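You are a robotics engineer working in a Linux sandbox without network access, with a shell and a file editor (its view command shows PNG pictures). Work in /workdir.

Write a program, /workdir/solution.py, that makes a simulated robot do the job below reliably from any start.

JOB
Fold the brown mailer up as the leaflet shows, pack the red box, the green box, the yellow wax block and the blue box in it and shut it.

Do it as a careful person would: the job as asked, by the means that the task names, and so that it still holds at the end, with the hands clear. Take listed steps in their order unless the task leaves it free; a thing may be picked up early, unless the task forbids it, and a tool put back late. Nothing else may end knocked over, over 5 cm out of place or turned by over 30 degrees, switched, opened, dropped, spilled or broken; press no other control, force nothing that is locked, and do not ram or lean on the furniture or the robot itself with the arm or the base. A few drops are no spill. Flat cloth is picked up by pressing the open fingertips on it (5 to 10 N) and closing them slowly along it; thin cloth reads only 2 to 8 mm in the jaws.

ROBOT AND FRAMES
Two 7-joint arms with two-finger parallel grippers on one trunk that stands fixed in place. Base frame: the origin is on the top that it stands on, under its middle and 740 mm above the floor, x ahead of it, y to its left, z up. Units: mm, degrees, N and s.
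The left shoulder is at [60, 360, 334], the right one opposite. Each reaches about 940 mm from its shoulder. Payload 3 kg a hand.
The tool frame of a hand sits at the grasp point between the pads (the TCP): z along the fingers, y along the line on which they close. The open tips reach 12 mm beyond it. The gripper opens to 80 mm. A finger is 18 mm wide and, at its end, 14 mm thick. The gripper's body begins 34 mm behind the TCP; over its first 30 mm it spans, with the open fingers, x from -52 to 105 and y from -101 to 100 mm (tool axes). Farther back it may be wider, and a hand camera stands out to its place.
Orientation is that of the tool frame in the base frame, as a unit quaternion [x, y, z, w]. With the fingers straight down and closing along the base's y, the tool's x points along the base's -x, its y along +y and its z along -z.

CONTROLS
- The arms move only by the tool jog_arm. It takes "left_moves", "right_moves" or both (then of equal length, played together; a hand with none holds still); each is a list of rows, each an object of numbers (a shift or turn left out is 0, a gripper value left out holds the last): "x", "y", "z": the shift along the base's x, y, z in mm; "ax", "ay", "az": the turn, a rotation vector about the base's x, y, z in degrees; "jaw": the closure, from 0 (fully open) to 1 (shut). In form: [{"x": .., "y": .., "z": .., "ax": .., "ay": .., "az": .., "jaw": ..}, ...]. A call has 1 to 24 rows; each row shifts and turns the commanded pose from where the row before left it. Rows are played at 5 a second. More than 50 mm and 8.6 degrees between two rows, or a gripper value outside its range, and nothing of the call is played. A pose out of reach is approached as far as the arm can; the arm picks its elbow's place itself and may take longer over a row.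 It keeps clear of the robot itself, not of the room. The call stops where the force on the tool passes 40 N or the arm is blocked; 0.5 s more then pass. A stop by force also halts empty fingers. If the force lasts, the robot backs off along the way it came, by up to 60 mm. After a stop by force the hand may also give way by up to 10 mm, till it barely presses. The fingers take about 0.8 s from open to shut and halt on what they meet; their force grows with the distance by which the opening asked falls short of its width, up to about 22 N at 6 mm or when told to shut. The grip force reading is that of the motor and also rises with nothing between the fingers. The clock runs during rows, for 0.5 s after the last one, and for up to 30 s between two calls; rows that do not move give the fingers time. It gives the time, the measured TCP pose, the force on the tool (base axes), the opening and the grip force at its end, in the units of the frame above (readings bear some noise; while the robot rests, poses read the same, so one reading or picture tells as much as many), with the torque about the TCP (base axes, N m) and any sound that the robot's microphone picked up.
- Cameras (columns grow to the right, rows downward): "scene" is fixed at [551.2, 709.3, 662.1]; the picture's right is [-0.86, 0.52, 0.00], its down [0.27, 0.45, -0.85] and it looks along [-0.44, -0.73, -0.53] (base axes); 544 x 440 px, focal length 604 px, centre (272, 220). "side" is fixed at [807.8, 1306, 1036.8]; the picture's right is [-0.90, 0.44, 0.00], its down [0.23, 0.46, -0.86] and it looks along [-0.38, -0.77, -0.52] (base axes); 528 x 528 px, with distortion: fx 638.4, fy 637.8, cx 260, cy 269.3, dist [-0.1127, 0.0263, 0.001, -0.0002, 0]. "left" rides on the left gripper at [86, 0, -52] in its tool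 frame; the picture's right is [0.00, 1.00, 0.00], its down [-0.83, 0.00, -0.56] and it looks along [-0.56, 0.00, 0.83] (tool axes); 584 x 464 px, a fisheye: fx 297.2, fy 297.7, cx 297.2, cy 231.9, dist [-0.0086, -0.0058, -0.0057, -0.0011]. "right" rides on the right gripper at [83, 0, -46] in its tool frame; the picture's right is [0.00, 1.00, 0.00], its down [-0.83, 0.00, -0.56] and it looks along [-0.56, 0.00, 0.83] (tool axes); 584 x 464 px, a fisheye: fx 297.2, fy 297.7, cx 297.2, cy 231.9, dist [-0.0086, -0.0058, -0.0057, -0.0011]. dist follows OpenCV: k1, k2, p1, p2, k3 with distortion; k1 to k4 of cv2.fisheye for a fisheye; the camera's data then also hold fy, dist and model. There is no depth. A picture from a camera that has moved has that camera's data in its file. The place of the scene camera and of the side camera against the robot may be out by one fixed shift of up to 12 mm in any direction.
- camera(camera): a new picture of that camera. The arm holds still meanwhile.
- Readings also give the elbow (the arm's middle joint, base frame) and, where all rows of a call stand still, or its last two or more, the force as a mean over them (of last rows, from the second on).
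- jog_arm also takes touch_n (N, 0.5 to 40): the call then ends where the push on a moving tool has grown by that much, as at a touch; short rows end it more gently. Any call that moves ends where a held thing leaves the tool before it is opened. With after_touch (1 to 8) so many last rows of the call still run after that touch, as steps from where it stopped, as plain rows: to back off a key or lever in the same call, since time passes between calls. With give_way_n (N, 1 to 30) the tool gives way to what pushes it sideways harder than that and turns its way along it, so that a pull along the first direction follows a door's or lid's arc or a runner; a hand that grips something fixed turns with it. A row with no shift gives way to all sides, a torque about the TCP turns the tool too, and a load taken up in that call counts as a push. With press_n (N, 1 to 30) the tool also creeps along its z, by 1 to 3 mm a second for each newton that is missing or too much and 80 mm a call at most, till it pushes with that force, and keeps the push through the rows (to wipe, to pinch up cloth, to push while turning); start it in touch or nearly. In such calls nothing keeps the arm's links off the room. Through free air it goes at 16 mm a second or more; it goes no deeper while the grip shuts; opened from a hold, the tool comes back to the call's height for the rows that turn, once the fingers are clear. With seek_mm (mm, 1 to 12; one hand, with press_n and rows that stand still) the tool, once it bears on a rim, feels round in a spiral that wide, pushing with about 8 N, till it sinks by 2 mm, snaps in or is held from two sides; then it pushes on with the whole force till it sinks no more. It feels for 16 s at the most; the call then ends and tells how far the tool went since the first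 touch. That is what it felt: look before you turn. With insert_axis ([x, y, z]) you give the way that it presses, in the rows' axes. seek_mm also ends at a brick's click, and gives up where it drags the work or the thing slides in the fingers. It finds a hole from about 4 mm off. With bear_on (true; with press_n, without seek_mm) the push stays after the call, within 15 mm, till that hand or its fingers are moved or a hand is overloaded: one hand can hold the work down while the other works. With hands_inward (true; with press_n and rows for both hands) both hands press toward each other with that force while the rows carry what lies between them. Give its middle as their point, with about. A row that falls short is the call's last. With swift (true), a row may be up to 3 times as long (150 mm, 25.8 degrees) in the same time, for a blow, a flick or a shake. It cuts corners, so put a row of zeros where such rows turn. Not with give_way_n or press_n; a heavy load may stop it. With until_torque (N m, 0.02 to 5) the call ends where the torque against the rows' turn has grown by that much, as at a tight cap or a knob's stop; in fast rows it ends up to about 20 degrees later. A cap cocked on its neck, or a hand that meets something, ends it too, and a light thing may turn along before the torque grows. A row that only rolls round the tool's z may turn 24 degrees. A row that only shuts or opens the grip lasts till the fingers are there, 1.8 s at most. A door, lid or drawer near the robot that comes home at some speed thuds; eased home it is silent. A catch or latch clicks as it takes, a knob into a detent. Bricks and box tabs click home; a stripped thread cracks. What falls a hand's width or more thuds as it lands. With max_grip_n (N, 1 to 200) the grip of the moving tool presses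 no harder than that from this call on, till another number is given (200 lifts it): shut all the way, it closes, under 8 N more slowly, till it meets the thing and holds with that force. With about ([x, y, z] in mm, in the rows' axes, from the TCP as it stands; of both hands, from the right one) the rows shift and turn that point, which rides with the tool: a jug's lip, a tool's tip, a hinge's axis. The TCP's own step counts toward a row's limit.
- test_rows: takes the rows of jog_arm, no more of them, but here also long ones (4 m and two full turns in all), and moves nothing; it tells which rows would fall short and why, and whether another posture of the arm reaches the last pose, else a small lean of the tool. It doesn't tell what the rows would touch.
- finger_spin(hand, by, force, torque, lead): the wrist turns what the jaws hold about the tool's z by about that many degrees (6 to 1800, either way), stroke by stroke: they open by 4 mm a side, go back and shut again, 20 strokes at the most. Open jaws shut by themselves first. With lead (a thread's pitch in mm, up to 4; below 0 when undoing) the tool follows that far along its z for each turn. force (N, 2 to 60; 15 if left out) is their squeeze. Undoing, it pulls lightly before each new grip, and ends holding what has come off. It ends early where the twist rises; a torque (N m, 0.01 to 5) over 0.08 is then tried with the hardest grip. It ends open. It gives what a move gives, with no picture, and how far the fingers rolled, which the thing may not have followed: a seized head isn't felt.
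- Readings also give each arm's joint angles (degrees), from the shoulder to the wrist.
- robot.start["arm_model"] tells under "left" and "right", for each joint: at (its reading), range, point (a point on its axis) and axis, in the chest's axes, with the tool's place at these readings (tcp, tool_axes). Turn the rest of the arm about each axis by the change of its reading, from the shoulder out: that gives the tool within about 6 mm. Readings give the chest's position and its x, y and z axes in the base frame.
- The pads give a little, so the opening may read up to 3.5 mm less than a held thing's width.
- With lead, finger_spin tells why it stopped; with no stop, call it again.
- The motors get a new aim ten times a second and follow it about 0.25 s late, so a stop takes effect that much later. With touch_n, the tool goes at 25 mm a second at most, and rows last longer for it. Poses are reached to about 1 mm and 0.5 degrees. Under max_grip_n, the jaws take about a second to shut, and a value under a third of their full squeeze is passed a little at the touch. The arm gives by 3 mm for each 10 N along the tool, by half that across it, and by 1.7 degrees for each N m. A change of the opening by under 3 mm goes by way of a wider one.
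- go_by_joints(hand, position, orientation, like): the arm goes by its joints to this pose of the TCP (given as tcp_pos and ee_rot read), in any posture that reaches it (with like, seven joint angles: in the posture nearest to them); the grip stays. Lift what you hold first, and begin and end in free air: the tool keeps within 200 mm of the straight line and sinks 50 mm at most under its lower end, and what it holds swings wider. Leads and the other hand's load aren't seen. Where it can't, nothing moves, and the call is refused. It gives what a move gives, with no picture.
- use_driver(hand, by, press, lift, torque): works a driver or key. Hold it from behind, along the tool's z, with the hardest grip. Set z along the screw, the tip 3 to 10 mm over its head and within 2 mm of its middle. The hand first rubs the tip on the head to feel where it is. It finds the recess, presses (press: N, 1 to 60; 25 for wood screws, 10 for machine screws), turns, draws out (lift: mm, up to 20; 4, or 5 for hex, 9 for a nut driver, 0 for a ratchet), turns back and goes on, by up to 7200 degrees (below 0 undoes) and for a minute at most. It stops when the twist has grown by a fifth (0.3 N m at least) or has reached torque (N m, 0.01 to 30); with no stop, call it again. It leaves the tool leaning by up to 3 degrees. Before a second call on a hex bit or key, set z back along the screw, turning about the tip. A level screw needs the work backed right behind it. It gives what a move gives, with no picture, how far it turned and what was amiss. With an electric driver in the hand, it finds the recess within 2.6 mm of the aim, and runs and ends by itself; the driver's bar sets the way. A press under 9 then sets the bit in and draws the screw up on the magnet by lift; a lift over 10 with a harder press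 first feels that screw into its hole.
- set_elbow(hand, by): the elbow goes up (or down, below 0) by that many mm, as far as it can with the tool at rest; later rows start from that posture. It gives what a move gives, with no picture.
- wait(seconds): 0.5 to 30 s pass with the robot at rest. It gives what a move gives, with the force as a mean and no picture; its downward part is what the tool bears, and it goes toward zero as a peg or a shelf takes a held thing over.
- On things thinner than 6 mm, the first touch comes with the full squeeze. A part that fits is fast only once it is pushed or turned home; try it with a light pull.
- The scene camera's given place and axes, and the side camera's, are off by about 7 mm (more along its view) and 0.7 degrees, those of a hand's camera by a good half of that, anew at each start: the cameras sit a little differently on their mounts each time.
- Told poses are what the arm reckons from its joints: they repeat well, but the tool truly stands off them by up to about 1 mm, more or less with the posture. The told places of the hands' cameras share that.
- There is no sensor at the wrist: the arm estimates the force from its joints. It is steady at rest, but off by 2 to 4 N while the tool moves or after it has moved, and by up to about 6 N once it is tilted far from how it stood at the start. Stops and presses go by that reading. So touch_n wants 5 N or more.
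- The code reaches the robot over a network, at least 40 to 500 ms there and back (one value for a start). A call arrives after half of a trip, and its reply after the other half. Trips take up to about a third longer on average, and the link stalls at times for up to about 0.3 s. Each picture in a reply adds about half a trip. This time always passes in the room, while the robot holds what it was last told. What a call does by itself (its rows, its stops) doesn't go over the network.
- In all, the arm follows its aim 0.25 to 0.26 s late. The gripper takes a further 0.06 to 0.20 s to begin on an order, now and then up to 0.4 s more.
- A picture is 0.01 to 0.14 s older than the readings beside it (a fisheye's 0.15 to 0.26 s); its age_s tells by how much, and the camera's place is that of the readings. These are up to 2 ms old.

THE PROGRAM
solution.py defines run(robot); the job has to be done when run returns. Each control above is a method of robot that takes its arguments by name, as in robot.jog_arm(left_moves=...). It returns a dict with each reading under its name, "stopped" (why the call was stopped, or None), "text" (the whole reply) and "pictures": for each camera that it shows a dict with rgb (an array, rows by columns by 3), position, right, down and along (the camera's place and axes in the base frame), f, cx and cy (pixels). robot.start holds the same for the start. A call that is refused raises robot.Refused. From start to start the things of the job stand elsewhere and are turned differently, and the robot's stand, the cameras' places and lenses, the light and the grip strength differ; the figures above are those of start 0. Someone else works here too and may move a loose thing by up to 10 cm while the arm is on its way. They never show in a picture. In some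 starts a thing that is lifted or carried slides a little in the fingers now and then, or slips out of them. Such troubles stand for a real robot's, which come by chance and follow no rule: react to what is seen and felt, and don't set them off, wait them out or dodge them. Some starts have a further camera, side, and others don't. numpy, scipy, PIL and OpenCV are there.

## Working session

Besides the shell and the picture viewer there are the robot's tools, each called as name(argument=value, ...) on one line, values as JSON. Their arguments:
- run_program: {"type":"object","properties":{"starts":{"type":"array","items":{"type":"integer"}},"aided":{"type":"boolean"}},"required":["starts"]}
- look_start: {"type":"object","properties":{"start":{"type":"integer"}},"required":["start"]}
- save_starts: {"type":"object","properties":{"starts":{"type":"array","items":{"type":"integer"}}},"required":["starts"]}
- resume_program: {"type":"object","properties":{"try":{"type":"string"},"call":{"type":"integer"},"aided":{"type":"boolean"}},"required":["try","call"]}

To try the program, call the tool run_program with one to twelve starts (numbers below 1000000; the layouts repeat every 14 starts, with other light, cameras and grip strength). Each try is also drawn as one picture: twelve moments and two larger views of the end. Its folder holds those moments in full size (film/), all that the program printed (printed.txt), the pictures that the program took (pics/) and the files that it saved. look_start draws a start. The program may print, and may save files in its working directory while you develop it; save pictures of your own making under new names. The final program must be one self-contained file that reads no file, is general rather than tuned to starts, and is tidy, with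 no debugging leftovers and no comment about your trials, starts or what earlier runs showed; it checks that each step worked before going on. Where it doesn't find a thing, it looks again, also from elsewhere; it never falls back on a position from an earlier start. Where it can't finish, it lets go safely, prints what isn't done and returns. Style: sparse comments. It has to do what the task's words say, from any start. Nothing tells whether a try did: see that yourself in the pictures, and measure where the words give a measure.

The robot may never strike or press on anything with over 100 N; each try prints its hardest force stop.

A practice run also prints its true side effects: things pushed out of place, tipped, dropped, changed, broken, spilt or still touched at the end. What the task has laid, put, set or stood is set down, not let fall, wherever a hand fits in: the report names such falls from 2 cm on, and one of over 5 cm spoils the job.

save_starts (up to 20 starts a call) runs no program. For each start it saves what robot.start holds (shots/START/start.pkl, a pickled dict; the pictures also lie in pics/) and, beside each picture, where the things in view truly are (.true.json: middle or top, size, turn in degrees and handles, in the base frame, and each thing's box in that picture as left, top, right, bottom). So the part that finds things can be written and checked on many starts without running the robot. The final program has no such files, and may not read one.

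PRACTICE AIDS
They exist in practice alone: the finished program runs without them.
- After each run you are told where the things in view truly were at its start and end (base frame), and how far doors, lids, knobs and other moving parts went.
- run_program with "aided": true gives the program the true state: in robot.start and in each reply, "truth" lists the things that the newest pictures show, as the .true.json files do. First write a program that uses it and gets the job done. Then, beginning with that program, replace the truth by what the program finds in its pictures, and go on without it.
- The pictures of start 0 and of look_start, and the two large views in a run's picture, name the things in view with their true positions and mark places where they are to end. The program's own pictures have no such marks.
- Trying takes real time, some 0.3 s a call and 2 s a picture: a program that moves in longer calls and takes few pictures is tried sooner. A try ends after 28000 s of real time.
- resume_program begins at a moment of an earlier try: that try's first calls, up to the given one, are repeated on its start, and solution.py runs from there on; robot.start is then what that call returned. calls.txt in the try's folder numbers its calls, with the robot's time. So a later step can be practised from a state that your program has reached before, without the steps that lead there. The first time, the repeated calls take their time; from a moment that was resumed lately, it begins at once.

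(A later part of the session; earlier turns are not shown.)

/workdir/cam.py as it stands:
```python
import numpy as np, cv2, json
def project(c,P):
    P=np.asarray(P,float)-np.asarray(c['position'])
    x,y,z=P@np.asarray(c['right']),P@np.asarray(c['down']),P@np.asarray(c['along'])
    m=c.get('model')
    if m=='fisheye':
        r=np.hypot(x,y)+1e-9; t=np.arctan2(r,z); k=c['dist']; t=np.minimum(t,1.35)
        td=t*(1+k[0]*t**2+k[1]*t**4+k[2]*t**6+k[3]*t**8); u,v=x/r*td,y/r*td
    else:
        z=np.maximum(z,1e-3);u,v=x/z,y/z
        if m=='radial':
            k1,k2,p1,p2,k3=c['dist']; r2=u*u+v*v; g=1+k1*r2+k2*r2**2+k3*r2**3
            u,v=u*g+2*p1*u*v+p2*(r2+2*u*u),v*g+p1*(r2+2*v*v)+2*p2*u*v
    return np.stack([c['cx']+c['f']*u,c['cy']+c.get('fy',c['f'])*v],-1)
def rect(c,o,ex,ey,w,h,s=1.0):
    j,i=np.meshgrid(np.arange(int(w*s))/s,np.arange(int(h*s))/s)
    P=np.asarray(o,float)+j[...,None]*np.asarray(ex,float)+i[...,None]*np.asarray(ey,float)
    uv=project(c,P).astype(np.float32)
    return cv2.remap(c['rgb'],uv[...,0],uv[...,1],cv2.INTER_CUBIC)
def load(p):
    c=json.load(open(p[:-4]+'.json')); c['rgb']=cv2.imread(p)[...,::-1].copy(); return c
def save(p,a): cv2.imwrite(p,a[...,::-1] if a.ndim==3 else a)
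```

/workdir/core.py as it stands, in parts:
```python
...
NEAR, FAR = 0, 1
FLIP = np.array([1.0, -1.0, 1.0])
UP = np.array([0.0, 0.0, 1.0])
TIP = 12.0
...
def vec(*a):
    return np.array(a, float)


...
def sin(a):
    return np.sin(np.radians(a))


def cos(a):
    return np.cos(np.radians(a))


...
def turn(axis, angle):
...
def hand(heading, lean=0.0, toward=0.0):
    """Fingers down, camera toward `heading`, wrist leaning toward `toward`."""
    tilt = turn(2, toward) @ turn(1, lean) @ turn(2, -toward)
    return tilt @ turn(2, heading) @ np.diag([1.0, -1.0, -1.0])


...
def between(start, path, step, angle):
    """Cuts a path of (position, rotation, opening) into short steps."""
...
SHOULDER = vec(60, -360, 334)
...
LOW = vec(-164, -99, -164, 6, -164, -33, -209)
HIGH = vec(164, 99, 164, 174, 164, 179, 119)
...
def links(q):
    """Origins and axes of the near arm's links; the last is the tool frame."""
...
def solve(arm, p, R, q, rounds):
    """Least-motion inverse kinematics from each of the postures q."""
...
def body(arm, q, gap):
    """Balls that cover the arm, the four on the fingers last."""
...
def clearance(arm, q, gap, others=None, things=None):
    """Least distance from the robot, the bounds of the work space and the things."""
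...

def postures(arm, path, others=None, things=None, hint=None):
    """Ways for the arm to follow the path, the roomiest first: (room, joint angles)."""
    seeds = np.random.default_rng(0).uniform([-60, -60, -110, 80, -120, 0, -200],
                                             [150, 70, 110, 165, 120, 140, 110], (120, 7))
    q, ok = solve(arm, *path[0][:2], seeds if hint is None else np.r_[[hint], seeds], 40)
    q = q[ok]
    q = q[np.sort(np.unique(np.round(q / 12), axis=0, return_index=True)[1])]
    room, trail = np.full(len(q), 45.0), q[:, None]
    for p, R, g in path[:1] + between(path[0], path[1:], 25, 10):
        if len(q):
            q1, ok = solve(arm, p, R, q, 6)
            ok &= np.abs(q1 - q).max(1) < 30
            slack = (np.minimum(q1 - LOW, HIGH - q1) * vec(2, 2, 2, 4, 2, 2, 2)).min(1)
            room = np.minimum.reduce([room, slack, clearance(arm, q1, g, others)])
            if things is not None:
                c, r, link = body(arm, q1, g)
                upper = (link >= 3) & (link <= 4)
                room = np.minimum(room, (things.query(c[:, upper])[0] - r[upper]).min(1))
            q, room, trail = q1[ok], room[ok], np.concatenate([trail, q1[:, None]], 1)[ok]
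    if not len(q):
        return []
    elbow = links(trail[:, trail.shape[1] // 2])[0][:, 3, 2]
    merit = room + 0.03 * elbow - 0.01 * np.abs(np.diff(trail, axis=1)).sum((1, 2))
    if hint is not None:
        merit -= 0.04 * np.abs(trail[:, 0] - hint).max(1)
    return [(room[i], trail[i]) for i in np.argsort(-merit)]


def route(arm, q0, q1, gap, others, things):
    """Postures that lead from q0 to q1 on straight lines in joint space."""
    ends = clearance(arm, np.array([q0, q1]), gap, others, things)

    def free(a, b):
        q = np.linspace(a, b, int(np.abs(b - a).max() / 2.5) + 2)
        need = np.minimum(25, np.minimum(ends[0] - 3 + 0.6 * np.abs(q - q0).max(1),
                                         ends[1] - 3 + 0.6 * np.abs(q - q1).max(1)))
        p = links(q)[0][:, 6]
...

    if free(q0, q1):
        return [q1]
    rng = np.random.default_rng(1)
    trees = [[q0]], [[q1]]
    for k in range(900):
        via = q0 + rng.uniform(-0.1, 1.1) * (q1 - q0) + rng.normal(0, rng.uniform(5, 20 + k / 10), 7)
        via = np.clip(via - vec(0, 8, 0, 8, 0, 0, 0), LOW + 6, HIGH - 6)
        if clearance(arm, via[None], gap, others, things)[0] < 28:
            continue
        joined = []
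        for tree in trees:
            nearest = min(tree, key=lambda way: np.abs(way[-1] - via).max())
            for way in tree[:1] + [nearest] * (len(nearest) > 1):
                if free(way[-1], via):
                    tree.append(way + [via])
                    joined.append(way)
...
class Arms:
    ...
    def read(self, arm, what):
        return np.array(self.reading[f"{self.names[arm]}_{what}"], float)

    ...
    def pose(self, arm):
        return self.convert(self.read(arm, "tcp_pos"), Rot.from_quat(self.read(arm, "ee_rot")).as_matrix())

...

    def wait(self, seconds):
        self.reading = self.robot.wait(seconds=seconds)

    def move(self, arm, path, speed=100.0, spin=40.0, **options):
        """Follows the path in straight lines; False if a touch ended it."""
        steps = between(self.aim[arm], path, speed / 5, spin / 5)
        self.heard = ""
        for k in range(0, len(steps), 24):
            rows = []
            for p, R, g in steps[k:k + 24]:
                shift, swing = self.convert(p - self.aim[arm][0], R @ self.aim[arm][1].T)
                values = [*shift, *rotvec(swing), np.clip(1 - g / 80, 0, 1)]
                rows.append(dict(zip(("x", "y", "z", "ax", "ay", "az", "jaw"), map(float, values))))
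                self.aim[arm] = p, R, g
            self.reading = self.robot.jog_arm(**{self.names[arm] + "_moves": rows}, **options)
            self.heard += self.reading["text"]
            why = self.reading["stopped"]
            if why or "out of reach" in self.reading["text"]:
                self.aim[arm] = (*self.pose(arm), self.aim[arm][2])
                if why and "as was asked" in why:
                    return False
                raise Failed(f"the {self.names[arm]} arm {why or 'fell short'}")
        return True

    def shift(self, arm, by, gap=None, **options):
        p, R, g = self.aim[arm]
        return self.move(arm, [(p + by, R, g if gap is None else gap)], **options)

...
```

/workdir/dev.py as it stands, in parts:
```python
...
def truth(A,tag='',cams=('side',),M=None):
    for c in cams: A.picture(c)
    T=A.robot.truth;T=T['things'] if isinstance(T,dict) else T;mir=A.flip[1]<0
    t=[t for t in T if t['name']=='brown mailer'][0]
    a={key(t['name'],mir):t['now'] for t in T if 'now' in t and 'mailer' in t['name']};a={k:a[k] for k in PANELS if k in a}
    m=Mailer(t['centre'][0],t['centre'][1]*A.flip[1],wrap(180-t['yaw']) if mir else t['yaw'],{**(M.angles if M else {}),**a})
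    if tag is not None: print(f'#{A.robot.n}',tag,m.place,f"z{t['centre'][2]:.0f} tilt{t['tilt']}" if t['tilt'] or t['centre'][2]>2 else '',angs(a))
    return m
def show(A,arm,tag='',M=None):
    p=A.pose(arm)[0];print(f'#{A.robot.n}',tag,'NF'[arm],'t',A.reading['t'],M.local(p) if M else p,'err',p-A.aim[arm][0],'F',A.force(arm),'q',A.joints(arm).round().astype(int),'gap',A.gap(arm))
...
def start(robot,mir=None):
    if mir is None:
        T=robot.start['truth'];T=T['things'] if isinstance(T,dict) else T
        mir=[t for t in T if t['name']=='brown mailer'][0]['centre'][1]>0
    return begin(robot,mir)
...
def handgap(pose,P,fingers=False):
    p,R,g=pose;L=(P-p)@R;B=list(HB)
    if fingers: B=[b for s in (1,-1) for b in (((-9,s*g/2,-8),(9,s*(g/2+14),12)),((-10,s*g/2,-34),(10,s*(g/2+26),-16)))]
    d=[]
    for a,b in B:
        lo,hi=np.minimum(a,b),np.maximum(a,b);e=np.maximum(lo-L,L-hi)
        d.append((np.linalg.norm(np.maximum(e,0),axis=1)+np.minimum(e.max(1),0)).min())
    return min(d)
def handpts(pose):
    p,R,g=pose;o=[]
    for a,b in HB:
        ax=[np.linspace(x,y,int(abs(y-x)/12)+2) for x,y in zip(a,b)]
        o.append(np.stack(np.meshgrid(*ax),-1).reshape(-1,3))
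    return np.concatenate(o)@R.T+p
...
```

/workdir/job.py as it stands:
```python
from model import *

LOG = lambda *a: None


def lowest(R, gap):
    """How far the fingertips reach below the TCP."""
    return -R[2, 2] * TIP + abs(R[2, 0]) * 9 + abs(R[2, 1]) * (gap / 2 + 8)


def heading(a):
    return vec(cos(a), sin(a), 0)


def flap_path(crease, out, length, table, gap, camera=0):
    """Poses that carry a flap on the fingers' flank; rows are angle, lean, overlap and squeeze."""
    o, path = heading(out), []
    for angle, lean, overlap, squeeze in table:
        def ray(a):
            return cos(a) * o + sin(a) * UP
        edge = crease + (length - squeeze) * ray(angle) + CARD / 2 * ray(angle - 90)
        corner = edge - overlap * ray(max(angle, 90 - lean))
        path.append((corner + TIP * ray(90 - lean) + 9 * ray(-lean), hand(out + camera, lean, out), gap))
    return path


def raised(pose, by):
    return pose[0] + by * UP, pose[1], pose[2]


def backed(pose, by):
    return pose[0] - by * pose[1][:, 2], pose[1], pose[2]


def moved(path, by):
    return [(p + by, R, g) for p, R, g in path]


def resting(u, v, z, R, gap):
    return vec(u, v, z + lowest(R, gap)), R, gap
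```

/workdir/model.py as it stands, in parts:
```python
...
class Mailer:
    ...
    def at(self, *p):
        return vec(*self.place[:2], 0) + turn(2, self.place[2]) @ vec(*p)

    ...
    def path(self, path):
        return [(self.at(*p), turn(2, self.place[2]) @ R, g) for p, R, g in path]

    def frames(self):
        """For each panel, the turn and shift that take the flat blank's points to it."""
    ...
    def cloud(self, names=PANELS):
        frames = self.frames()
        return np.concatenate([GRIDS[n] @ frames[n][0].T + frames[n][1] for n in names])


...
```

resume_program(try="014_start9", call=16, aided=true)

```text
start 9: the program ran to its end; ended at 53 s after 17 calls; force stops 0; side effects: mailer is still touched; picture: runs/015_start9/film.png
truly, at the start (base frame, mm): brown mailer middle [174.0, -145.0, 2.0], turned 95.0 degrees; red box middle [72.0, 197.0, 22.0], turned 83.0 degrees; brown mailer inside top [170.0, -145.0, 3.0], turned 95.0 degrees; green box middle [4.0, 205.0, 22.0], turned 83.0 degrees; yellow wax block middle [203.0, 181.0, 21.0], turned 83.0 degrees; blue box middle [138.0, 189.0, 21.0], turned 83.0 degrees
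truly, at the end (base frame, mm): brown mailer middle [171.0, -145.0, 2.0], turned 95.0 degrees; red box middle [72.0, 197.0, 22.0], turned 83.0 degrees; brown mailer inside top [167.0, -145.0, 3.0], turned 95.0 degrees; green box middle [4.0, 205.0, 22.0], turned 83.0 degrees; yellow wax block middle [203.0, 181.0, 21.0], turned 83.0 degrees; blue box middle [138.0, 189.0, 21.0], turned 83.0 degrees; brown mailer front wall middle [266.0, -137.0, 2.0], turned to 0.1 degrees (shut 90.0, open 0.0); brown mailer back wall middle [76.0, -153.0, 2.0], turned to 0.0 degrees (shut 90.0, open 0.0); brown mailer right front ear middle [254.0, -9.0, 2.0], turned to 0.0 degrees (shut 90.0, open 0.0); brown mailer left front ear middle [276.0, -265.0, 2.0], turned to -0.0 degrees (shut 90.0, open 0.0); brown mailer left outer wall middle [183.0, -280.0, 2.0], turned to 0.0 degrees (shut 90.0, open 0.0); brown mailer right outer wall middle [160.0, -11.0, 2.0], turned to 0.0 degrees (shut 90.0, open 0.0); brown mailer left back ear middle [89.0, -281.0, 2.0], turned to 0.0 degrees (shut 90.0, open 0.0); brown mailer right back ear middle [66.0, -25.0, 2.0], turned to 0.0 degrees (shut 90.0, open 0.0); brown mailer lid middle [-17.0, -162.0, 2.0], turned to -0.0 degrees (shut 90.0, open 0.0); brown mailer left wall top middle [186.0, -314.0, 2.0], turned to -0.0 degrees (shut 90.0, open 0.0)
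truly, parts that move: brown mailer tuck flap turns from 90 (shut) to 0 (open) degrees: -0 at the start, -0 to -0 on the way, -0 at the end; brown mailer lid turns from 90 (shut) to 0 (open) degrees: 0 at the start, 0 to 0 on the way, -0 at the end; brown mailer left lid wing turns from 90 (shut) to 0 (open) degrees: 0 at the start, 0 to 0 on the way, 0 at the end; brown mailer right lid wing turns from 90 (shut) to 0 (open) degrees: 0 at the start, 0 to 0 on the way, 0 at the end; brown mailer back wall turns from 90 (shut) to 0 (open) degrees: -0 at the start, -0 to -0 on the way, 0 at the end; brown mailer left back ear turns from 90 (shut) to 0 (open) degrees: 0 at the start, 0 to 0 on the way, 0 at the end; brown mailer right back ear turns from 90 (shut) to 0 (open) degrees: 0 at the start, 0 to 0 on the way, 0 at the end; brown mailer left outer wall turns from 90 (shut) to 0 (open) degrees: 0 at the start, 0 to 0 on the way, 0 at the end
#1 start [ 173. -145.   95.]  
#2 1,0 N t 42.8 [   0.2 -135.6   12.8] err [ 0.6  0.6 -0.2] F [6.3 0.3 2.6] q [  45   19    1  163   12   -2 -151] gap 60.0
#3  [ 173. -145.   95.]  
#4 1,0 N t 44.0 [  -0.  -134.5   12.8] err [ 0.5  0.4 -0.2] F [ 3.4 -0.6  3.4] q [  45   19    1  163   12   -2 -151] gap 60.0
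#5  [ 171. -145.   95.]  
#6 0.3,1 N t 45.2 [  -0.4 -134.    13.7] err [ 0.3  0.  -0.3] F [ 2.6 -0.4  3.1] q [  45   19    1  164   12   -2 -151] gap 60.0
#7  [ 171. -145.   95.]  
#8 0.3,1 N t 46.4 [  -0.4 -134.    14.9] err [ 0.6  0.  -0.1] F [ 2.1 -1.   1.8] q [  45   18    1  164   12   -2 -151] gap 60.0
#9  [ 171. -145.   95.]  
#10 0.3,2 N t 47.8 [  -0.6 -133.4   16.3] err [ 0.3 -0.2 -0.7] F [2.7 0.1 3.4] q [  45   18    1  164   12   -2 -151] gap 60.0
#11  [ 171. -145.   95.]  
#12 0.5,3 N t 49.1 [   0.2 -132.9   19.9] err [ 0.3  0.6 -0.1] F [ 1.8 -2.6  3.1] q [  46   17    0  164   12   -1 -151] gap 60.0
#13  [ 171. -145.   95.]  
#14 1,5 N t 51.0 [   0.6 -132.1   24.1] err [ 0.4  1.  -0.9] F [ 2.4 -0.1  2.5] q [  46   16    0  164   12    0 -150] gap 60.0
#15  [ 171. -145.   95.]  
#16 2,6 N t 52.8 [   0.2 -130.3   30.5] err [ 0.7  0.7 -0.5] F [ 3.2 -1.8  1.6] q [  47   14   -1  165   11    1 -150] gap 60.0
#17  [ 171. -145.   95.]
```

```bash
cd /workdir && cat > solution.py <<'E'
import sys;sys.path.insert(0,'/workdir')
from dev import *
from job import *
def run(robot):
    A=start(robot,False)
    M=truth(A,'start');show(A,FAR,'holder',M)
    o=M.at(0,-1,0)-M.at(0,0,0)
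    p,R,g=A.aim[NEAR]
    A.move(NEAR,[(p-i*o+u*UP,R,g) for i,u in ((2.5,0),(4,2),(5.5,6),(7,11),(9,17),(12,22),(16,26))],speed=60)
    show(A,NEAR,'lift',M);truth(A,'',('side',NEAR));show(A,FAR,'holder',M)
    A.wait(5);show(A,NEAR,'lift',M);truth(A,'',(NEAR,))
E
```

```text
(no output)
```

resume_program(try="014_start9", call=16, aided=true)

```text
start 9: the program ran to its end; ended at 51 s after 6 calls; force stops 0; side effects: mailer is still touched; picture: runs/016_start9/film.png
truly, at the start (base frame, mm): brown mailer middle [174.0, -145.0, 2.0], turned 95.0 degrees; red box middle [72.0, 197.0, 22.0], turned 83.0 degrees; brown mailer inside top [170.0, -145.0, 3.0], turned 95.0 degrees; green box middle [4.0, 205.0, 22.0], turned 83.0 degrees; yellow wax block middle [203.0, 181.0, 21.0], turned 83.0 degrees; blue box middle [138.0, 189.0, 21.0], turned 83.0 degrees
truly, at the end (base frame, mm): brown mailer middle [170.0, -145.0, 2.0], turned 95.0 degrees; red box middle [72.0, 197.0, 22.0], turned 83.0 degrees; brown mailer inside top [166.0, -145.0, 3.0], turned 95.0 degrees; green box middle [4.0, 205.0, 22.0], turned 83.0 degrees; yellow wax block middle [203.0, 181.0, 21.0], turned 83.0 degrees; blue box middle [138.0, 189.0, 21.0], turned 83.0 degrees; brown mailer front wall middle [265.0, -137.0, 2.0], turned to 0.6 degrees (shut 90.0, open 0.0); brown mailer back wall middle [75.0, -154.0, 2.0], turned to 0.0 degrees (shut 90.0, open 0.0); brown mailer left front ear middle [275.0, -265.0, 2.0], turned to 0.0 degrees (shut 90.0, open 0.0); brown mailer right front ear middle [253.0, -9.0, 2.0], turned to 0.0 degrees (shut 90.0, open 0.0); brown mailer left outer wall middle [182.0, -280.0, 2.0], turned to 0.0 degrees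 (shut 90.0, open 0.0); brown mailer right outer wall middle [158.0, -11.0, 2.0], turned to 0.0 degrees (shut 90.0, open 0.0); brown mailer left back ear middle [87.0, -281.0, 2.0], turned to 0.0 degrees (shut 90.0, open 0.0); brown mailer right back ear middle [65.0, -25.0, 2.0], turned to 0.0 degrees (shut 90.0, open 0.0); brown mailer lid middle [-19.0, -162.0, 2.0], turned to -0.0 degrees (shut 90.0, open 0.0); brown mailer left wall top middle [185.0, -314.0, 2.0], turned to -0.0 degrees (shut 90.0, open 0.0)
truly, parts that move: brown mailer front wall turns from 90 (shut) to 0 (open) degrees: 0 at the start, 0 to 0.6 on the way, 0.6 at the end; brown mailer back wall turns from 90 (shut) to 0 (open) degrees: 0 at the start, 0 to 0 on the way, 0 at the end; brown mailer left front ear turns from 90 (shut) to 0 (open) degrees: 0 at the start, 0 to 0 on the way, 0 at the end; brown mailer right front ear turns from 90 (shut) to 0 (open) degrees: 0 at the start, 0 to 0 on the way, 0 at the end; brown mailer left outer wall turns from 90 (shut) to 0 (open) degrees: 0 at the start, 0 to 0 on the way, 0 at the end; brown mailer right outer wall turns from 90 (shut) to 0 (open) degrees: 0 at the start, 0 to 0 on the way, 0 at the end; brown mailer left back ear turns from 90 (shut) to 0 (open) degrees: 0 at the start, 0 to 0 on the way, 0 at the end; brown mailer right back ear turns from 90 (shut) to 0 (open) degrees: 0 at the start, 0 to 0 on the way, 0 at the end
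#1 start [ 173. -145.   95.]  
#1 holder F t 41.6 [-0.3 34.1 17.8] err [0. 0. 0.] F [ 0.6 -0.4  1.9] q [-18 -83 111 125  80  55  50] gap 80.0
#2 lift N t 44.0 [  -0.1 -119.8   38.3] err [-0.2  0.2 -0.7] F [ 1.9 -1.1  2.4] q [  50   12   -2  167   11    1 -149] gap 60.0
#4  [ 170. -145.   95.]  
#4 holder F t 44.0 [-0.2 34.  17.8] err [0.1 0.1 0. ] F [ 1.  -0.6  0.9] q [-18 -83 111 125  80  55  50] gap 80.0
#5 lift N t 50.3 [  -0.2 -119.9   38.2] err [-0.1  0.2 -0.8] F [ 2.4 -0.5  3. ] q [  50   12   -2  167   11    1 -149] gap 60.0
#6  [ 170. -145.   95.]
```

```bash
cd /workdir && cat > solution.py <<'E'
import sys;sys.path.insert(0,'/workdir')
from dev import *
from job import *
def run(robot):
    A=start(robot,False)
    M=truth(A,'start');A.shift(FAR,-6.5*UP,speed=20);show(A,FAR,'holder',M)
    o=M.at(0,-1,0)-M.at(0,0,0)
    p,R,g=A.aim[NEAR]
    A.move(NEAR,[(p-i*o+u*UP,R,g) for i,u in ((2.5,0),(3,2),(3.5,6),(4,11),(5,17),(7,22),(11,26))],speed=60)
    show(A,NEAR,'lift',M);truth(A,'');show(A,FAR,'holder',M)
    tab=[(45,5,7,0),(60,12,10,0),(75,18,10,0),(90,22,10,0),(105,25,10,0),(120,25,10,0),(130,25,10,0),(138,25,10,0)]
    w=M.path(flap_path(vec(0,-63.5,1.5),-90,62.5,tab,60))
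    for a,b in ((0,4),(4,8)):
        A.move(NEAR,w[a:b],speed=30);show(A,NEAR,f'{tab[b-1][0]}',M);truth(A,'')
    A.wait(10);truth(A,'');show(A,FAR,'holder',M)
    A.move(NEAR,w[6:0:-1]+[backed(w[1],80)],speed=60);truth(A,'rest')
E
```

```text
(no output)
```

resume_program(try="014_start9", call=16, aided=true)

```text
start 9: the program ran to its end; ended at 67 s after 12 calls; force stops 0; side effects: mailer is still touched; picture: runs/017_start9/film.png
truly, at the start (base frame, mm): brown mailer middle [174.0, -145.0, 2.0], turned 95.0 degrees; red box middle [72.0, 197.0, 22.0], turned 83.0 degrees; brown mailer inside top [170.0, -145.0, 3.0], turned 95.0 degrees; green box middle [4.0, 205.0, 22.0], turned 83.0 degrees; yellow wax block middle [203.0, 181.0, 21.0], turned 83.0 degrees; blue box middle [138.0, 189.0, 21.0], turned 83.0 degrees
truly, at the end (base frame, mm): brown mailer middle [172.0, -146.0, 2.0], turned 95.0 degrees; red box middle [72.0, 197.0, 22.0], turned 83.0 degrees; brown mailer inside top [168.0, -146.0, 3.0], turned 95.0 degrees; green box middle [4.0, 205.0, 22.0], turned 83.0 degrees; yellow wax block middle [203.0, 181.0, 21.0], turned 83.0 degrees; blue box middle [138.0, 189.0, 21.0], turned 83.0 degrees; brown mailer back wall middle [77.0, -154.0, 2.0], turned to 0.0 degrees (shut 90.0, open 0.0); brown mailer front wall middle [267.0, -137.0, 3.0], turned to 2.3 degrees (shut 90.0, open 0.0); brown mailer left outer wall middle [184.0, -280.0, 2.0], turned to 0.0 degrees (shut 90.0, open 0.0); brown mailer right outer wall middle [160.0, -11.0, 2.0], turned to 0.0 degrees (shut 90.0, open 0.0); brown mailer left back ear middle [90.0, -282.0, 2.0], turned to 0.1 degrees (shut 90.0, open 0.0); brown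 mailer right back ear middle [67.0, -26.0, 2.0], turned to 0.0 degrees (shut 90.0, open 0.0); brown mailer lid middle [-17.0, -163.0, 2.0], turned to 0.0 degrees (shut 90.0, open 0.0); brown mailer left wall top middle [187.0, -315.0, 2.0], turned to -0.0 degrees (shut 90.0, open 0.0); brown mailer right wall top middle [157.0, 23.0, 2.0], turned to -0.0 degrees (shut 90.0, open 0.0); brown mailer left front ear middle [277.0, -265.0, 3.0], turned to -0.0 degrees (shut 90.0, open 0.0)
truly, parts that move: brown mailer front wall turns from 90 (shut) to 0 (open) degrees: 0 at the start, 0 to 2.3 on the way, 2.3 at the end; brown mailer back wall turns from 90 (shut) to 0 (open) degrees: 0 at the start, 0 to 0 on the way, 0 at the end; brown mailer left front ear turns from 90 (shut) to 0 (open) degrees: 0 at the start, 0 to 0 on the way, -0 at the end; brown mailer right front ear turns from 90 (shut) to 0 (open) degrees: 0 at the start, 0 to 0 on the way, -0 at the end; brown mailer left outer wall turns from 90 (shut) to 0 (open) degrees: 0 at the start, 0 to 0.1 on the way, 0 at the end; brown mailer right outer wall turns from 90 (shut) to 0 (open) degrees: 0 at the start, 0 to 0 on the way, 0 at the end; brown mailer left back ear turns from 90 (shut) to 0 (open) degrees: 0 at the start, 0 to 0.1 on the way, 0.1 at the end; brown mailer right back ear turns from 90 (shut) to 0 (open) degrees: 0 at the start, 0 to 0 on the way, 0 at the end
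#1 start [ 173. -145.   95.]  
#2 holder F t 43.0 [-0.3 34.1 17.5] err [0.  0.  6.2] F [-0.4  3.5 15.3] q [-18 -83 112 125  80  54  51] gap 80.0
#3 lift N t 45.1 [   0.1 -124.7   38.4] err [-0.3  0.5 -0.6] F [ 2.7 -1.6  2.7] q [  50   12   -3  166   11    2 -149] gap 60.0
#4  [ 172. -146.   95.]  front=2
#4 holder F t 45.1 [-1.  36.  17.3] err [-1.9 -0.8  6. ] F [-4.6  1.5 16.8] q [-18 -83 112 124  80  55  51] gap 80.0
#5 90 N t 48.3 [  0.4 -77.6  61.6] err [-0.2  0.4 -0.2] F [ 4.9 -1.5  1. ] q [  36    5   10  162   26   32 -163] gap 60.0
#6  [ 172. -146.   95.]  front=2
#7 138 N t 51.2 [  0.2 -39.   44.3] err [ 0.2  0.2 -0.5] F [ 1.7 -1.2  3.6] q [  37    8   13  165   33   30 -167] gap 60.0
#8  [ 172. -146.   95.]  front=2
#10  [ 172. -146.   95.]  front=2
#10 holder F t 62.2 [-1.1 35.6 17.3] err [-1.5 -0.9  6. ] F [-3.8  1.4 16.6] q [-18 -83 112 124  80  55  51] gap 80.0
#12 rest [ 172. -146.   95.]  front=2
```

```bash
cd /workdir && sed -i 's/((2.5,0),(3,2),(3.5,6),(4,11),(5,17),(7,22),(11,26))/((3,0),(5,0),(6,2),(7,5),(8.5,9),(10,14),(12,19),(14,23),(16,26))/' solution.py
```

```text
(no output)
```

resume_program(try="014_start9", call=16, aided=true)

```text
start 9: the program ran to its end; ended at 67 s after 12 calls; force stops 0; side effects: mailer is still touched; picture: runs/018_start9/film.png
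truly, at the start (base frame, mm): brown mailer middle [174.0, -145.0, 2.0], turned 95.0 degrees; red box middle [72.0, 197.0, 22.0], turned 83.0 degrees; brown mailer inside top [170.0, -145.0, 3.0], turned 95.0 degrees; green box middle [4.0, 205.0, 22.0], turned 83.0 degrees; yellow wax block middle [203.0, 181.0, 21.0], turned 83.0 degrees; blue box middle [138.0, 189.0, 21.0], turned 83.0 degrees
truly, at the end (base frame, mm): brown mailer middle [170.0, -146.0, 2.0], turned 95.0 degrees; red box middle [72.0, 197.0, 22.0], turned 83.0 degrees; brown mailer inside top [166.0, -146.0, 3.0], turned 95.0 degrees; green box middle [4.0, 205.0, 22.0], turned 83.0 degrees; yellow wax block middle [203.0, 181.0, 21.0], turned 83.0 degrees; blue box middle [138.0, 189.0, 21.0], turned 83.0 degrees; brown mailer back wall middle [75.0, -155.0, 2.0], turned to 0.0 degrees (shut 90.0, open 0.0); brown mailer front wall middle [265.0, -137.0, 5.0], turned to 6.9 degrees (shut 90.0, open 0.0); brown mailer left outer wall middle [183.0, -280.0, 2.0], turned to 0.0 degrees (shut 90.0, open 0.0); brown mailer right outer wall middle [158.0, -11.0, 2.0], turned to 0.0 degrees (shut 90.0, open 0.0); brown mailer left back ear middle [88.0, -283.0, 2.0], turned to 0.0 degrees (shut 90.0, open 0.0); brown mailer right back ear middle [65.0, -26.0, 2.0], turned to 0.0 degrees (shut 90.0, open 0.0); brown mailer lid middle [-18.0, -163.0, 2.0], turned to -0.0 degrees (shut 90.0, open 0.0); brown mailer left wall top middle [186.0, -315.0, 2.0], turned to -0.0 degrees (shut 90.0, open 0.0); brown mailer right wall top middle [155.0, 23.0, 2.0], turned to -0.0 degrees (shut 90.0, open 0.0); brown mailer left front ear middle [276.0, -265.0, 5.0], turned to -0.0 degrees (shut 90.0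, open 0.0)
truly, parts that move: brown mailer front wall turns from 90 (shut) to 0 (open) degrees: 0 at the start, 0 to 23.7 on the way, 6.9 at the end; brown mailer back wall turns from 90 (shut) to 0 (open) degrees: 0 at the start, 0 to 0 on the way, 0 at the end; brown mailer left front ear turns from 90 (shut) to 0 (open) degrees: 0 at the start, 0 to 0 on the way, -0 at the end; brown mailer right front ear turns from 90 (shut) to 0 (open) degrees: 0 at the start, 0 to 0 on the way, 0 at the end; brown mailer left outer wall turns from 90 (shut) to 0 (open) degrees: 0 at the start, 0 to 0 on the way, 0 at the end; brown mailer right outer wall turns from 90 (shut) to 0 (open) degrees: 0 at the start, 0 to 0 on the way, 0 at the end; brown mailer left back ear turns from 90 (shut) to 0 (open) degrees: 0 at the start, 0 to 0 on the way, 0 at the end; brown mailer right back ear turns from 90 (shut) to 0 (open) degrees: 0 at the start, 0 to 0 on the way, 0 at the end
#1 start [ 173. -145.   95.]  
#2 holder F t 43.0 [-0.3 34.1 17.5] err [0.  0.  6.2] F [-0.4  3.6 15.4] q [-18 -83 112 125  80  54  51] gap 80.0
#3 lift N t 45.5 [   0.5 -125.3   39.8] err [5.2 1.3 0.8] F [16.5 -0.7  2.7] q [  50   12   -3  167   11    1 -149] gap 60.0
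#4  [ 169. -146.   95.]  front=24
#4 holder F t 45.5 [-1.1 37.6 17.3] err [-3.5 -1.1  6. ] F [-7.8  1.4 15.1] q [-18 -82 111 124  80  55  51] gap 80.0
#5 90 N t 48.7 [  0.5 -78.1  61. ] err [ 0.3  0.5 -0.8] F [1. 0. 3.] q [  36    5    9  162   25   32 -163] gap 60.0
#6  [ 170. -146.   95.]  front=7
#7 138 N t 51.7 [  0.1 -39.   44.6] err [ 0.2  0.1 -0.2] F [ 1.2 -1.5  2.6] q [  38    8   13  165   33   30 -167] gap 60.0
#8  [ 170. -146.   95.]  front=7
#10  [ 170. -146.   95.]  front=7
#10 holder F t 62.7 [-1.4 36.2 17.5] err [-2.  -1.2  6.2] F [-5.   0.  14.5] q [-18 -83 112 124  80  55  51] gap 80.0
#12 rest [ 170. -146.   95.]  front=7
```

```bash
cd /workdir
python3 - <<'E'
import re
s=open('core.py').read()
a=s.index('def postures');b=s.index('def route')
s=s[:a]+'''def swivel(q):
    """How far the elbow is swung out of the upright plane."""
    return np.degrees(np.arcsin(np.abs(links(q)[1][:, 3, 2, 1])))


def postures(arm, path, others=None, things=None, hint=None):
    """Ways for the arm to follow the path, the best first: (room, joint angles)."""
    x, y, _ = path[0][0] * (FLIP if arm == FAR else 1) - SHOULDER
    seeds = vec(*[(np.degrees(np.arctan2(y, x)) - swing, 15 + abs(swing) / 4, swing, 135, twist, 40, roll)
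                  for swing in (-75, -50, -25, 0, 25, 50, 75) for twist in (-50, 0, 50)
                  for roll in (-150, -45, 60)])
    q, ok = solve(arm, *path[0][:2], seeds, 25)
    q = q[ok & (swivel(q) < 45) & (links(q)[0][:, 3, 2] > 480)]
    q = q[np.sort(np.unique(np.round(q / 12), axis=0, return_index=True)[1])]
    room, trail = np.full(len(q), 30.0), q[:, None]
    for p, R, g in path[:1] + between(path[0], path[1:], 40, 15):
        if len(q):
            q1, ok = solve(arm, p, R, q, 6)
            ok &= np.abs(q1 - q).max(1) < 40
            slack = (np.minimum(q1 - LOW, HIGH - q1) * vec(2, 2, 2, 4, 2, 2, 2)).min(1)
            room = np.minimum.reduce([room, slack, clearance(arm, q1, g, others)])
            if things is not None:
                c, r, link = body(arm, q1, g)
                upper = (link >= 3) & (link <= 4)
                near = things.query(c[:, upper], distance_upper_bound=100)[0] - r[upper]
                room = np.minimum(room, near.min(1))
            q, room, trail = q1[ok], room[ok], np.concatenate([trail, q1[:, None]], 1)[ok]
    if not len(q):
        return []
    merit = room - 0.15 * (swivel(trail[:, 0]) + swivel(q)) - 0.01 * np.abs(np.diff(trail, axis=1)).sum((1, 2))
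    if hint is not None:
        merit -= 0.02 * np.abs(trail[:, 0] - hint).max(1)
    return [(room[i], trail[i]) for i in np.argsort(-merit)]


'''+s[b:]
s=s.replace('''        if clearance(arm, via[None], gap, others, things)[0] < 28:''','''        if (abs(via[1]) > 50 or swivel(via[None])[0] > 35
                or clearance(arm, via[None], gap, others, things)[0] < 28):''')
s=s.replace('''                self.aim[arm] = (*self.pose(arm), self.aim[arm][2])
                if why and''','''                self.halted()
                if why and''').replace('''                self.aim[arm] = (*self.pose(arm), self.aim[arm][2])
                raise''','''                self.halted()
                raise''').replace('''    def wait(self''','''    def halted(self):
        self.aim = [(*self.pose(arm), self.aim[arm][2]) for arm in (NEAR, FAR)]

    def wait(self''')
open('core.py','w').write(s)
E
cat >> dev.py <<'E'
PARKQ=np.array([-10,0,0,135,0,45,-10.])
def bl(arm,q,g=80):
    c,r,_=body(arm,np.array(q,float)[None],g);return c[0],r
def pair(M,harm,hpath,wpath,things=None):
    h=postures(harm,M.path(hpath),None,things)
    if not h: return (-99,'no holder')
    out=[]
    for room,tr in h[:12:3]:
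        w=postures(1-harm,M.path(wpath),bl(harm,tr[-1],hpath[-1][2]),things)
        if w: out.append((round(min(room,w[0][0])),round(room),tr[-1].round().astype(int),w[0][1][0].round().astype(int),w[0][1][-1].round().astype(int)))
    return max(out,key=lambda o:o[0]) if out else (-99,'no worker')
E
cat > t.py <<'E'
from dev import *
from job import *
def K(v,z,lean,u=0,g=60,out=90):
    o=heading(out);ray=lambda a:cos(a)*o+sin(a)*UP
    return (vec(u,v,z)+TIP*ray(90-lean)+9*ray(-lean),hand(out,lean,out),g)
def bw(u): return [K(*r,u) for r in [(314,100,0),(314,.7,0),(303,.7,0),(295,30,10),(270,90,25),(230,155,40),(165,200,45),(110,150,42),(75,90,40),(66,55,38),(40,52,25),(22,40,20)]]
for place in [(150,-130,-130),(130,-150,-120),(110,-150,-115),(150,-140,-120),(170,-120,-135),(170,-140,-110),(120,-130,-125),(90,-140,-115)]:
    M=Mailer(*place,{'front':78})
    c=M.cloud()
    h=resting(-208,0,-3,hand(180),80)
    t=time.time()
    print(place,'xmax',c[c[:,1]>-260,0].max().round(),'ymax',c[:,1].max().round(),pair(M,FAR,[raised(h,100),h],bw(-20)),round(time.time()-t,1))
E
python3 t.py; python3 - <<'E'
import sys;sys.path.insert(0,'/workdir')
import numpy as np,cv2,pickle
from cam import *
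ims=[]
for s,c in ((1,'side'),(4,'scene'),(12,'scene')):
    P=pickle.load(open(f'/workdir/shots/{s}/start.pkl','rb'))['pictures'][c]
    im=rect(P,(-150,600,0),(1,0,0),(0,-1,0),850,1000,.6).copy()
    for x in range(-100,700,100): cv2.line(im,(int((x+150)*.6),0),(int((x+150)*.6),600),(0,255,255) if x in(0,400) else (90,90,90),1)
    for y in range(-400,600,100): cv2.line(im,(0,int((600-y)*.6)),(510,int((600-y)*.6)),(0,255,255) if y==0 else (90,90,90),1)
    ims.append(im)
save('/workdir/v/b.png',np.hstack(ims))
E
```

```text
(150, -130, -130) xmax 425.0 ymax 84.0 (-33, 30, array([ 54,  23,   1, 153,  -4,   4, -71]), array([  26,   -4,  -21,  165,   -5,   19, -131]), array([  43,    4,   20,  169,   84,   18, -160])) 0.6
(130, -150, -120) xmax 429.0 ymax 80.0 (-48, 30, array([ 63,  22,   0, 157,   2,   1, -59]), array([  25,   -2,  -15,  162,   -2,   20, -138]), array([  36,    3,   28,  172,   79,   19, -164])) 0.6
(110, -150, -115) xmax 415.0 ymax 85.0 (-44, 30, array([ 67,  20,   0, 161,   2,  -1, -50]), array([  31,   -3,  -17,  163,   -2,   20, -139]), array([  46,    2,   24,  173,   80,   19, -165])) 0.7
(150, -140, -120) xmax 449.0 ymax 90.0 (-64, 30, array([ 59,  22,   0, 157,   1,   2, -62]), array([  30,    1,  -18,  159,    1,   21, -139]), array([  40,    4,   21,  170,   73,   19, -161])) 0.6
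(170, -120, -135) xmax 428.0 ymax 84.0 (-30, 30, array([ 51,  24,   1, 149,  -3,   7, -80]), array([  25,   -4,  -21,  165,   -4,   19, -128]), array([  38,    6,   22,  167,   83,   17, -158])) 0.4
(170, -140, -110) xmax 480.0 ymax 99.0 (-102, 30, array([ 60,  21,   0, 160,   2,  -1, -52]), array([  32,    7,  -14,  149,    4,   24, -146]), array([  36,    5,   20,  168,   56,   21, -159])) 0.7
(120, -130, -125) xmax 411.0 ymax 93.0 (-25, 30, array([ 61,  21,   0, 158,   1,   1, -65]), array([  31,   -6,  -22,  167,   -7,   19, -130]), array([  52,    4,   17,  171,   87,   18, -162])) 0.3
(90, -140, -115) xmax 395.0 ymax 95.0 (-28, 30, array([ 29,  24,  24, 155, -77,  10,  12]), array([  37,   -5,  -22,  166,   -6,   19, -134]), array([  61,    2,   15,  172,   86,   19, -164])) 0.5
```

View /workdir/v/b.png

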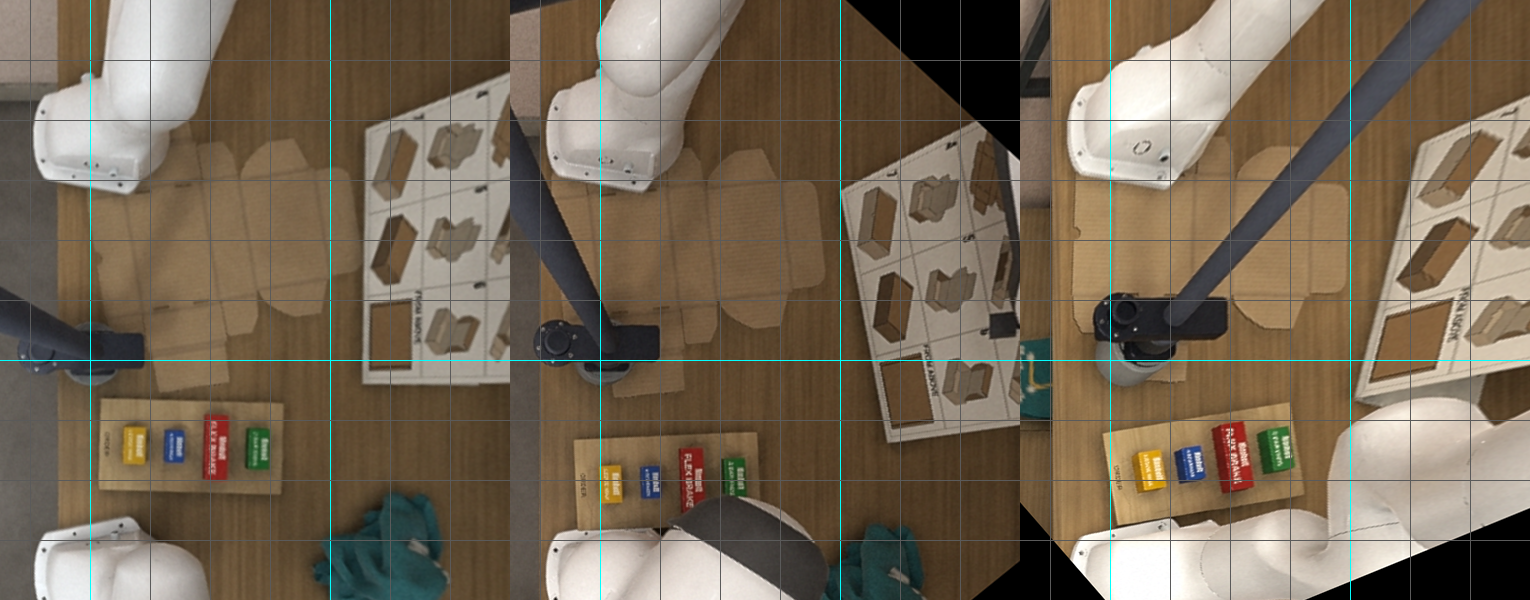

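```bash
cd /workdir
cat > t.py <<'E'
from dev import *
from job import *
import sys
rng=np.random.default_rng(0)
# back,lid,tuck angles ; contact at flat v
KF=[((0,0,0),307),((22,18,8),305),((42,30,10),297),((62,25,0),200),((85,0,0),118),((115,0,0),118),((138,0,0),118)]
def contact(M,v,u):
    n='tuck' if v>250 else 'lid' if v>126.5 else 'back';R,t=M.frames()[n];return R@vec(u,v,-1.5)+t,-R[:,2],R[:,1]
for place in eval(sys.argv[1]):
    M0=Mailer(*place,{'front':78})
    h=M0.path([resting(208,0,-3,hand(0),80)]);hq=postures(FAR,h)[0][1][0];oth=bl(FAR,hq)
    print(place,hq.round())
    for (a,b,c),v in KF:
        M=Mailer(*place,{'front':78,'back':a,'lid':b,'tuck':c});P=M.cloud();res=[]
        while len(res)<120:
            hd,ln,tw,u=rng.uniform(-180,180),rng.uniform(0,65),rng.uniform(-180,180),rng.uniform(-65,65 if v>250 else 85)
            if a==0: hd=rng.choice([0,90,180,-90]);tw=rng.choice([0,180]);ln=rng.uniform(0,25)
            R=turn(2,place[2])@hand(hd,ln,tw);k,n,e=contact(M,v,u)
            cs=vec(*[(x,y,12) for x in(-9,9) for y in(-8,8)])@R.T
            p=k-cs[np.argmin(cs@n)] if a else k+e*14+UP*(lowest(R,0)+.5)
            if handgap((p,R,0),P)<2 or handpts((p,R,0))[:,2].min()<10: continue
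            w=postures(NEAR,[(p,R,0)],oth)
            res.append((round(w[0][0]) if w else -99,round(hd),round(ln),round(tw),round(u),w[0][1][0].round().astype(int).tolist() if w else 0))
        res.sort(key=lambda r:-r[0]);print(' ',a,sum(r[0]>10 for r in res),*res[:2])
E
(python3 t.py "[(290,-170,90),(200,-170,90)]" > a.txt &  python3 t.py "[(290,-150,105),(290,-190,78)]" > b.txt; wait); cat a.txt b.txt
```

```text
(290, -170, 90) [ 55.  23.  -0. 153.   0.   4. -36.]
  0 31 (30, 180, 1, 0, 39, [117, 20, 12, 160, 109, -3, -70]) (30, 0, 2, 180, -10, [98, 19, 4, 162, -145, 3, -23])
  22 10 (30, 56, 61, 67, -17, [132, -2, -3, 163, -25, 78, -178]) (30, 66, 52, 51, -20, [3, 20, 113, 163, -30, 82, -190])
  42 28 (30, -179, 34, -46, 50, [66, -20, 0, 157, 12, 75, -32]) (30, -168, 64, -92, -60, [19, -20, 7, 166, 26, 96, -90])
  62 32 (30, -77, 61, -109, 52, [-17, 4, 48, 158, 42, 73, -194]) (30, -104, 58, -109, -28, [25, -5, -6, 165, 33, 75, -171])
  85 84 (30, -61, 55, -101, -49, [-45, 25, 58, 159, 5, 57, -194]) (30, -78, 52, -106, 23, [11, 13, 21, 155, 38, 58, -194])
  115 63 (30, 99, 14, 102, -35, [86, 6, -50, 165, -144, 2, -188]) (30, -139, 51, 64, 2, [69, 11, 4, 165, -79, 52, 19])
  138 76 (30, -40, 55, 103, 60, [96, 13, -26, 167, -124, 49, -35]) (30, 86, 16, 149, 11, [66, 10, -10, 158, 148, 5, -88])
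(200, -170, 90) [ 67.  20.   0. 161.   1.  -1. -24.]
  0 103 (30, 180, 9, 180, -10, [130, 18, -5, 158, -133, 5, -192]) (30, 180, 16, 0, 0, [135, 14, 2, 166, 45, 17, 2])
  22 32 (30, 16, 27, 54, 14, [128, -17, -2, 166, -10, 57, -153]) (30, -38, 43, 72, 29, [131, -5, 3, 157, -20, 69, -84])
  42 19 (30, 37, 50, 71, -15, [-12, 34, 137, 166, -38, 95, -151]) (30, 123, 47, 57, -9, [118, -25, 2, 166, -19, 83, 97])
  62 32 (30, -111, 60, -59, -52, [53, -2, -1, 164, 19, 77, -121]) (30, 141, 63, 69, 8, [106, 1, 10, 165, -39, 74, 97])
  85 68 (30, -84, 48, -94, 7, [55, 5, -7, 166, 47, 54, -182]) (30, -50, 57, -98, 30, [143, -36, -115, 165, 7, 45, -190])
  115 26 (29, -145, 55, 74, 25, [66, 12, 30, 167, -69, 62, 38]) (28, -138, 50, 74, 17, [65, 12, 28, 167, -71, 56, 32])
  138 52 (30, 80, 23, 129, 54, [65, 6, -2, 164, -142, 15, -146]) (30, 104, 21, 116, 30, [120, 11, -53, 165, -142, 9, -164])
(290, -150, 105) [ 60.  21.  -0. 160.  -2.  -0. -13.]
  0 12 (30, 0, 6, 0, 42, [106, 19, -10, 166, -113, -3, -76]) (23, -90, 10, 0, 52, [145, 30, -43, 160, -110, -21, 19])
  22 11 (30, -87, 57, -64, -2, [8, -16, 64, 167, 33, 82, -159]) (29, 173, 49, 34, 5, [-5, 25, 116, 167, -33, 81, 48])
  42 21 (30, -179, 34, -46, 50, [69, -24, 2, 160, 7, 77, -40]) (30, -168, 64, -92, -60, [34, -15, -4, 160, 14, 97, -94])
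  62 32 (30, -77, 61, -109, 52, [-14, 8, 49, 154, 30, 75, -193]) (30, -104, 58, -109, -28, [26, -1, -2, 158, 24, 78, -174])
  85 82 (30, -61, 55, -101, -49, [144, -28, -125, 153, -5, 64, -194]) (30, -78, 52, -106, 23, [15, 16, 20, 151, 27, 61, -194])
  115 56 (30, 99, 14, 102, -35, [112, 12, -50, 163, 149, 2, -110]) (30, 77, 16, 88, -16, [68, 5, -32, 165, -136, 6, -190])
  138 76 (30, 86, 16, 149, 11, [56, 10, 2, 159, 134, 6, -87]) (30, -45, 23, 72, -5, [40, 7, 1, 166, -118, 19, -81])
(290, -190, 78) [ 51.  26.   0. 145.  -1.   9. -50.]
  0 35 (30, 0, 11, 180, -61, [113, 15, -1, 165, -148, 11, 2]) (30, 0, 16, 180, -39, [105, 14, 5, 166, -145, 16, -4])
  22 13 (23, -87, 25, -43, 45, [85, -17, -1, 166, 24, 51, -106]) (23, -141, 42, -7, 2, [-20, 27, 102, 158, -12, 71, -15])
  42 22 (30, 167, 28, -21, 13, [67, -31, 0, 164, 5, 75, 0]) (30, -178, 32, 17, 17, [81, -24, -2, 160, -10, 74, 4])
  62 29 (30, -111, 60, -59, -52, [41, 4, -4, 155, 15, 80, -122]) (30, 76, 60, -94, -30, [26, -3, -5, 163, 32, 77, 23])
  85 84 (30, -66, 57, -122, 62, [-55, 47, 65, 164, 10, 30, -187]) (30, -84, 48, -94, 7, [27, 10, 4, 158, 40, 56, -179])
  115 65 (30, -31, 48, 107, 84, [68, 11, 0, 164, -111, 46, -50]) (30, -138, 50, 74, 17, [69, 12, 3, 164, -77, 52, 27])
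  138 80 (30, -75, 32, 84, 36, [51, 7, 0, 166, -100, 30, -34]) (30, -72, 22, 87, -14, [113, 24, -63, 159, -140, -1, 7])
```

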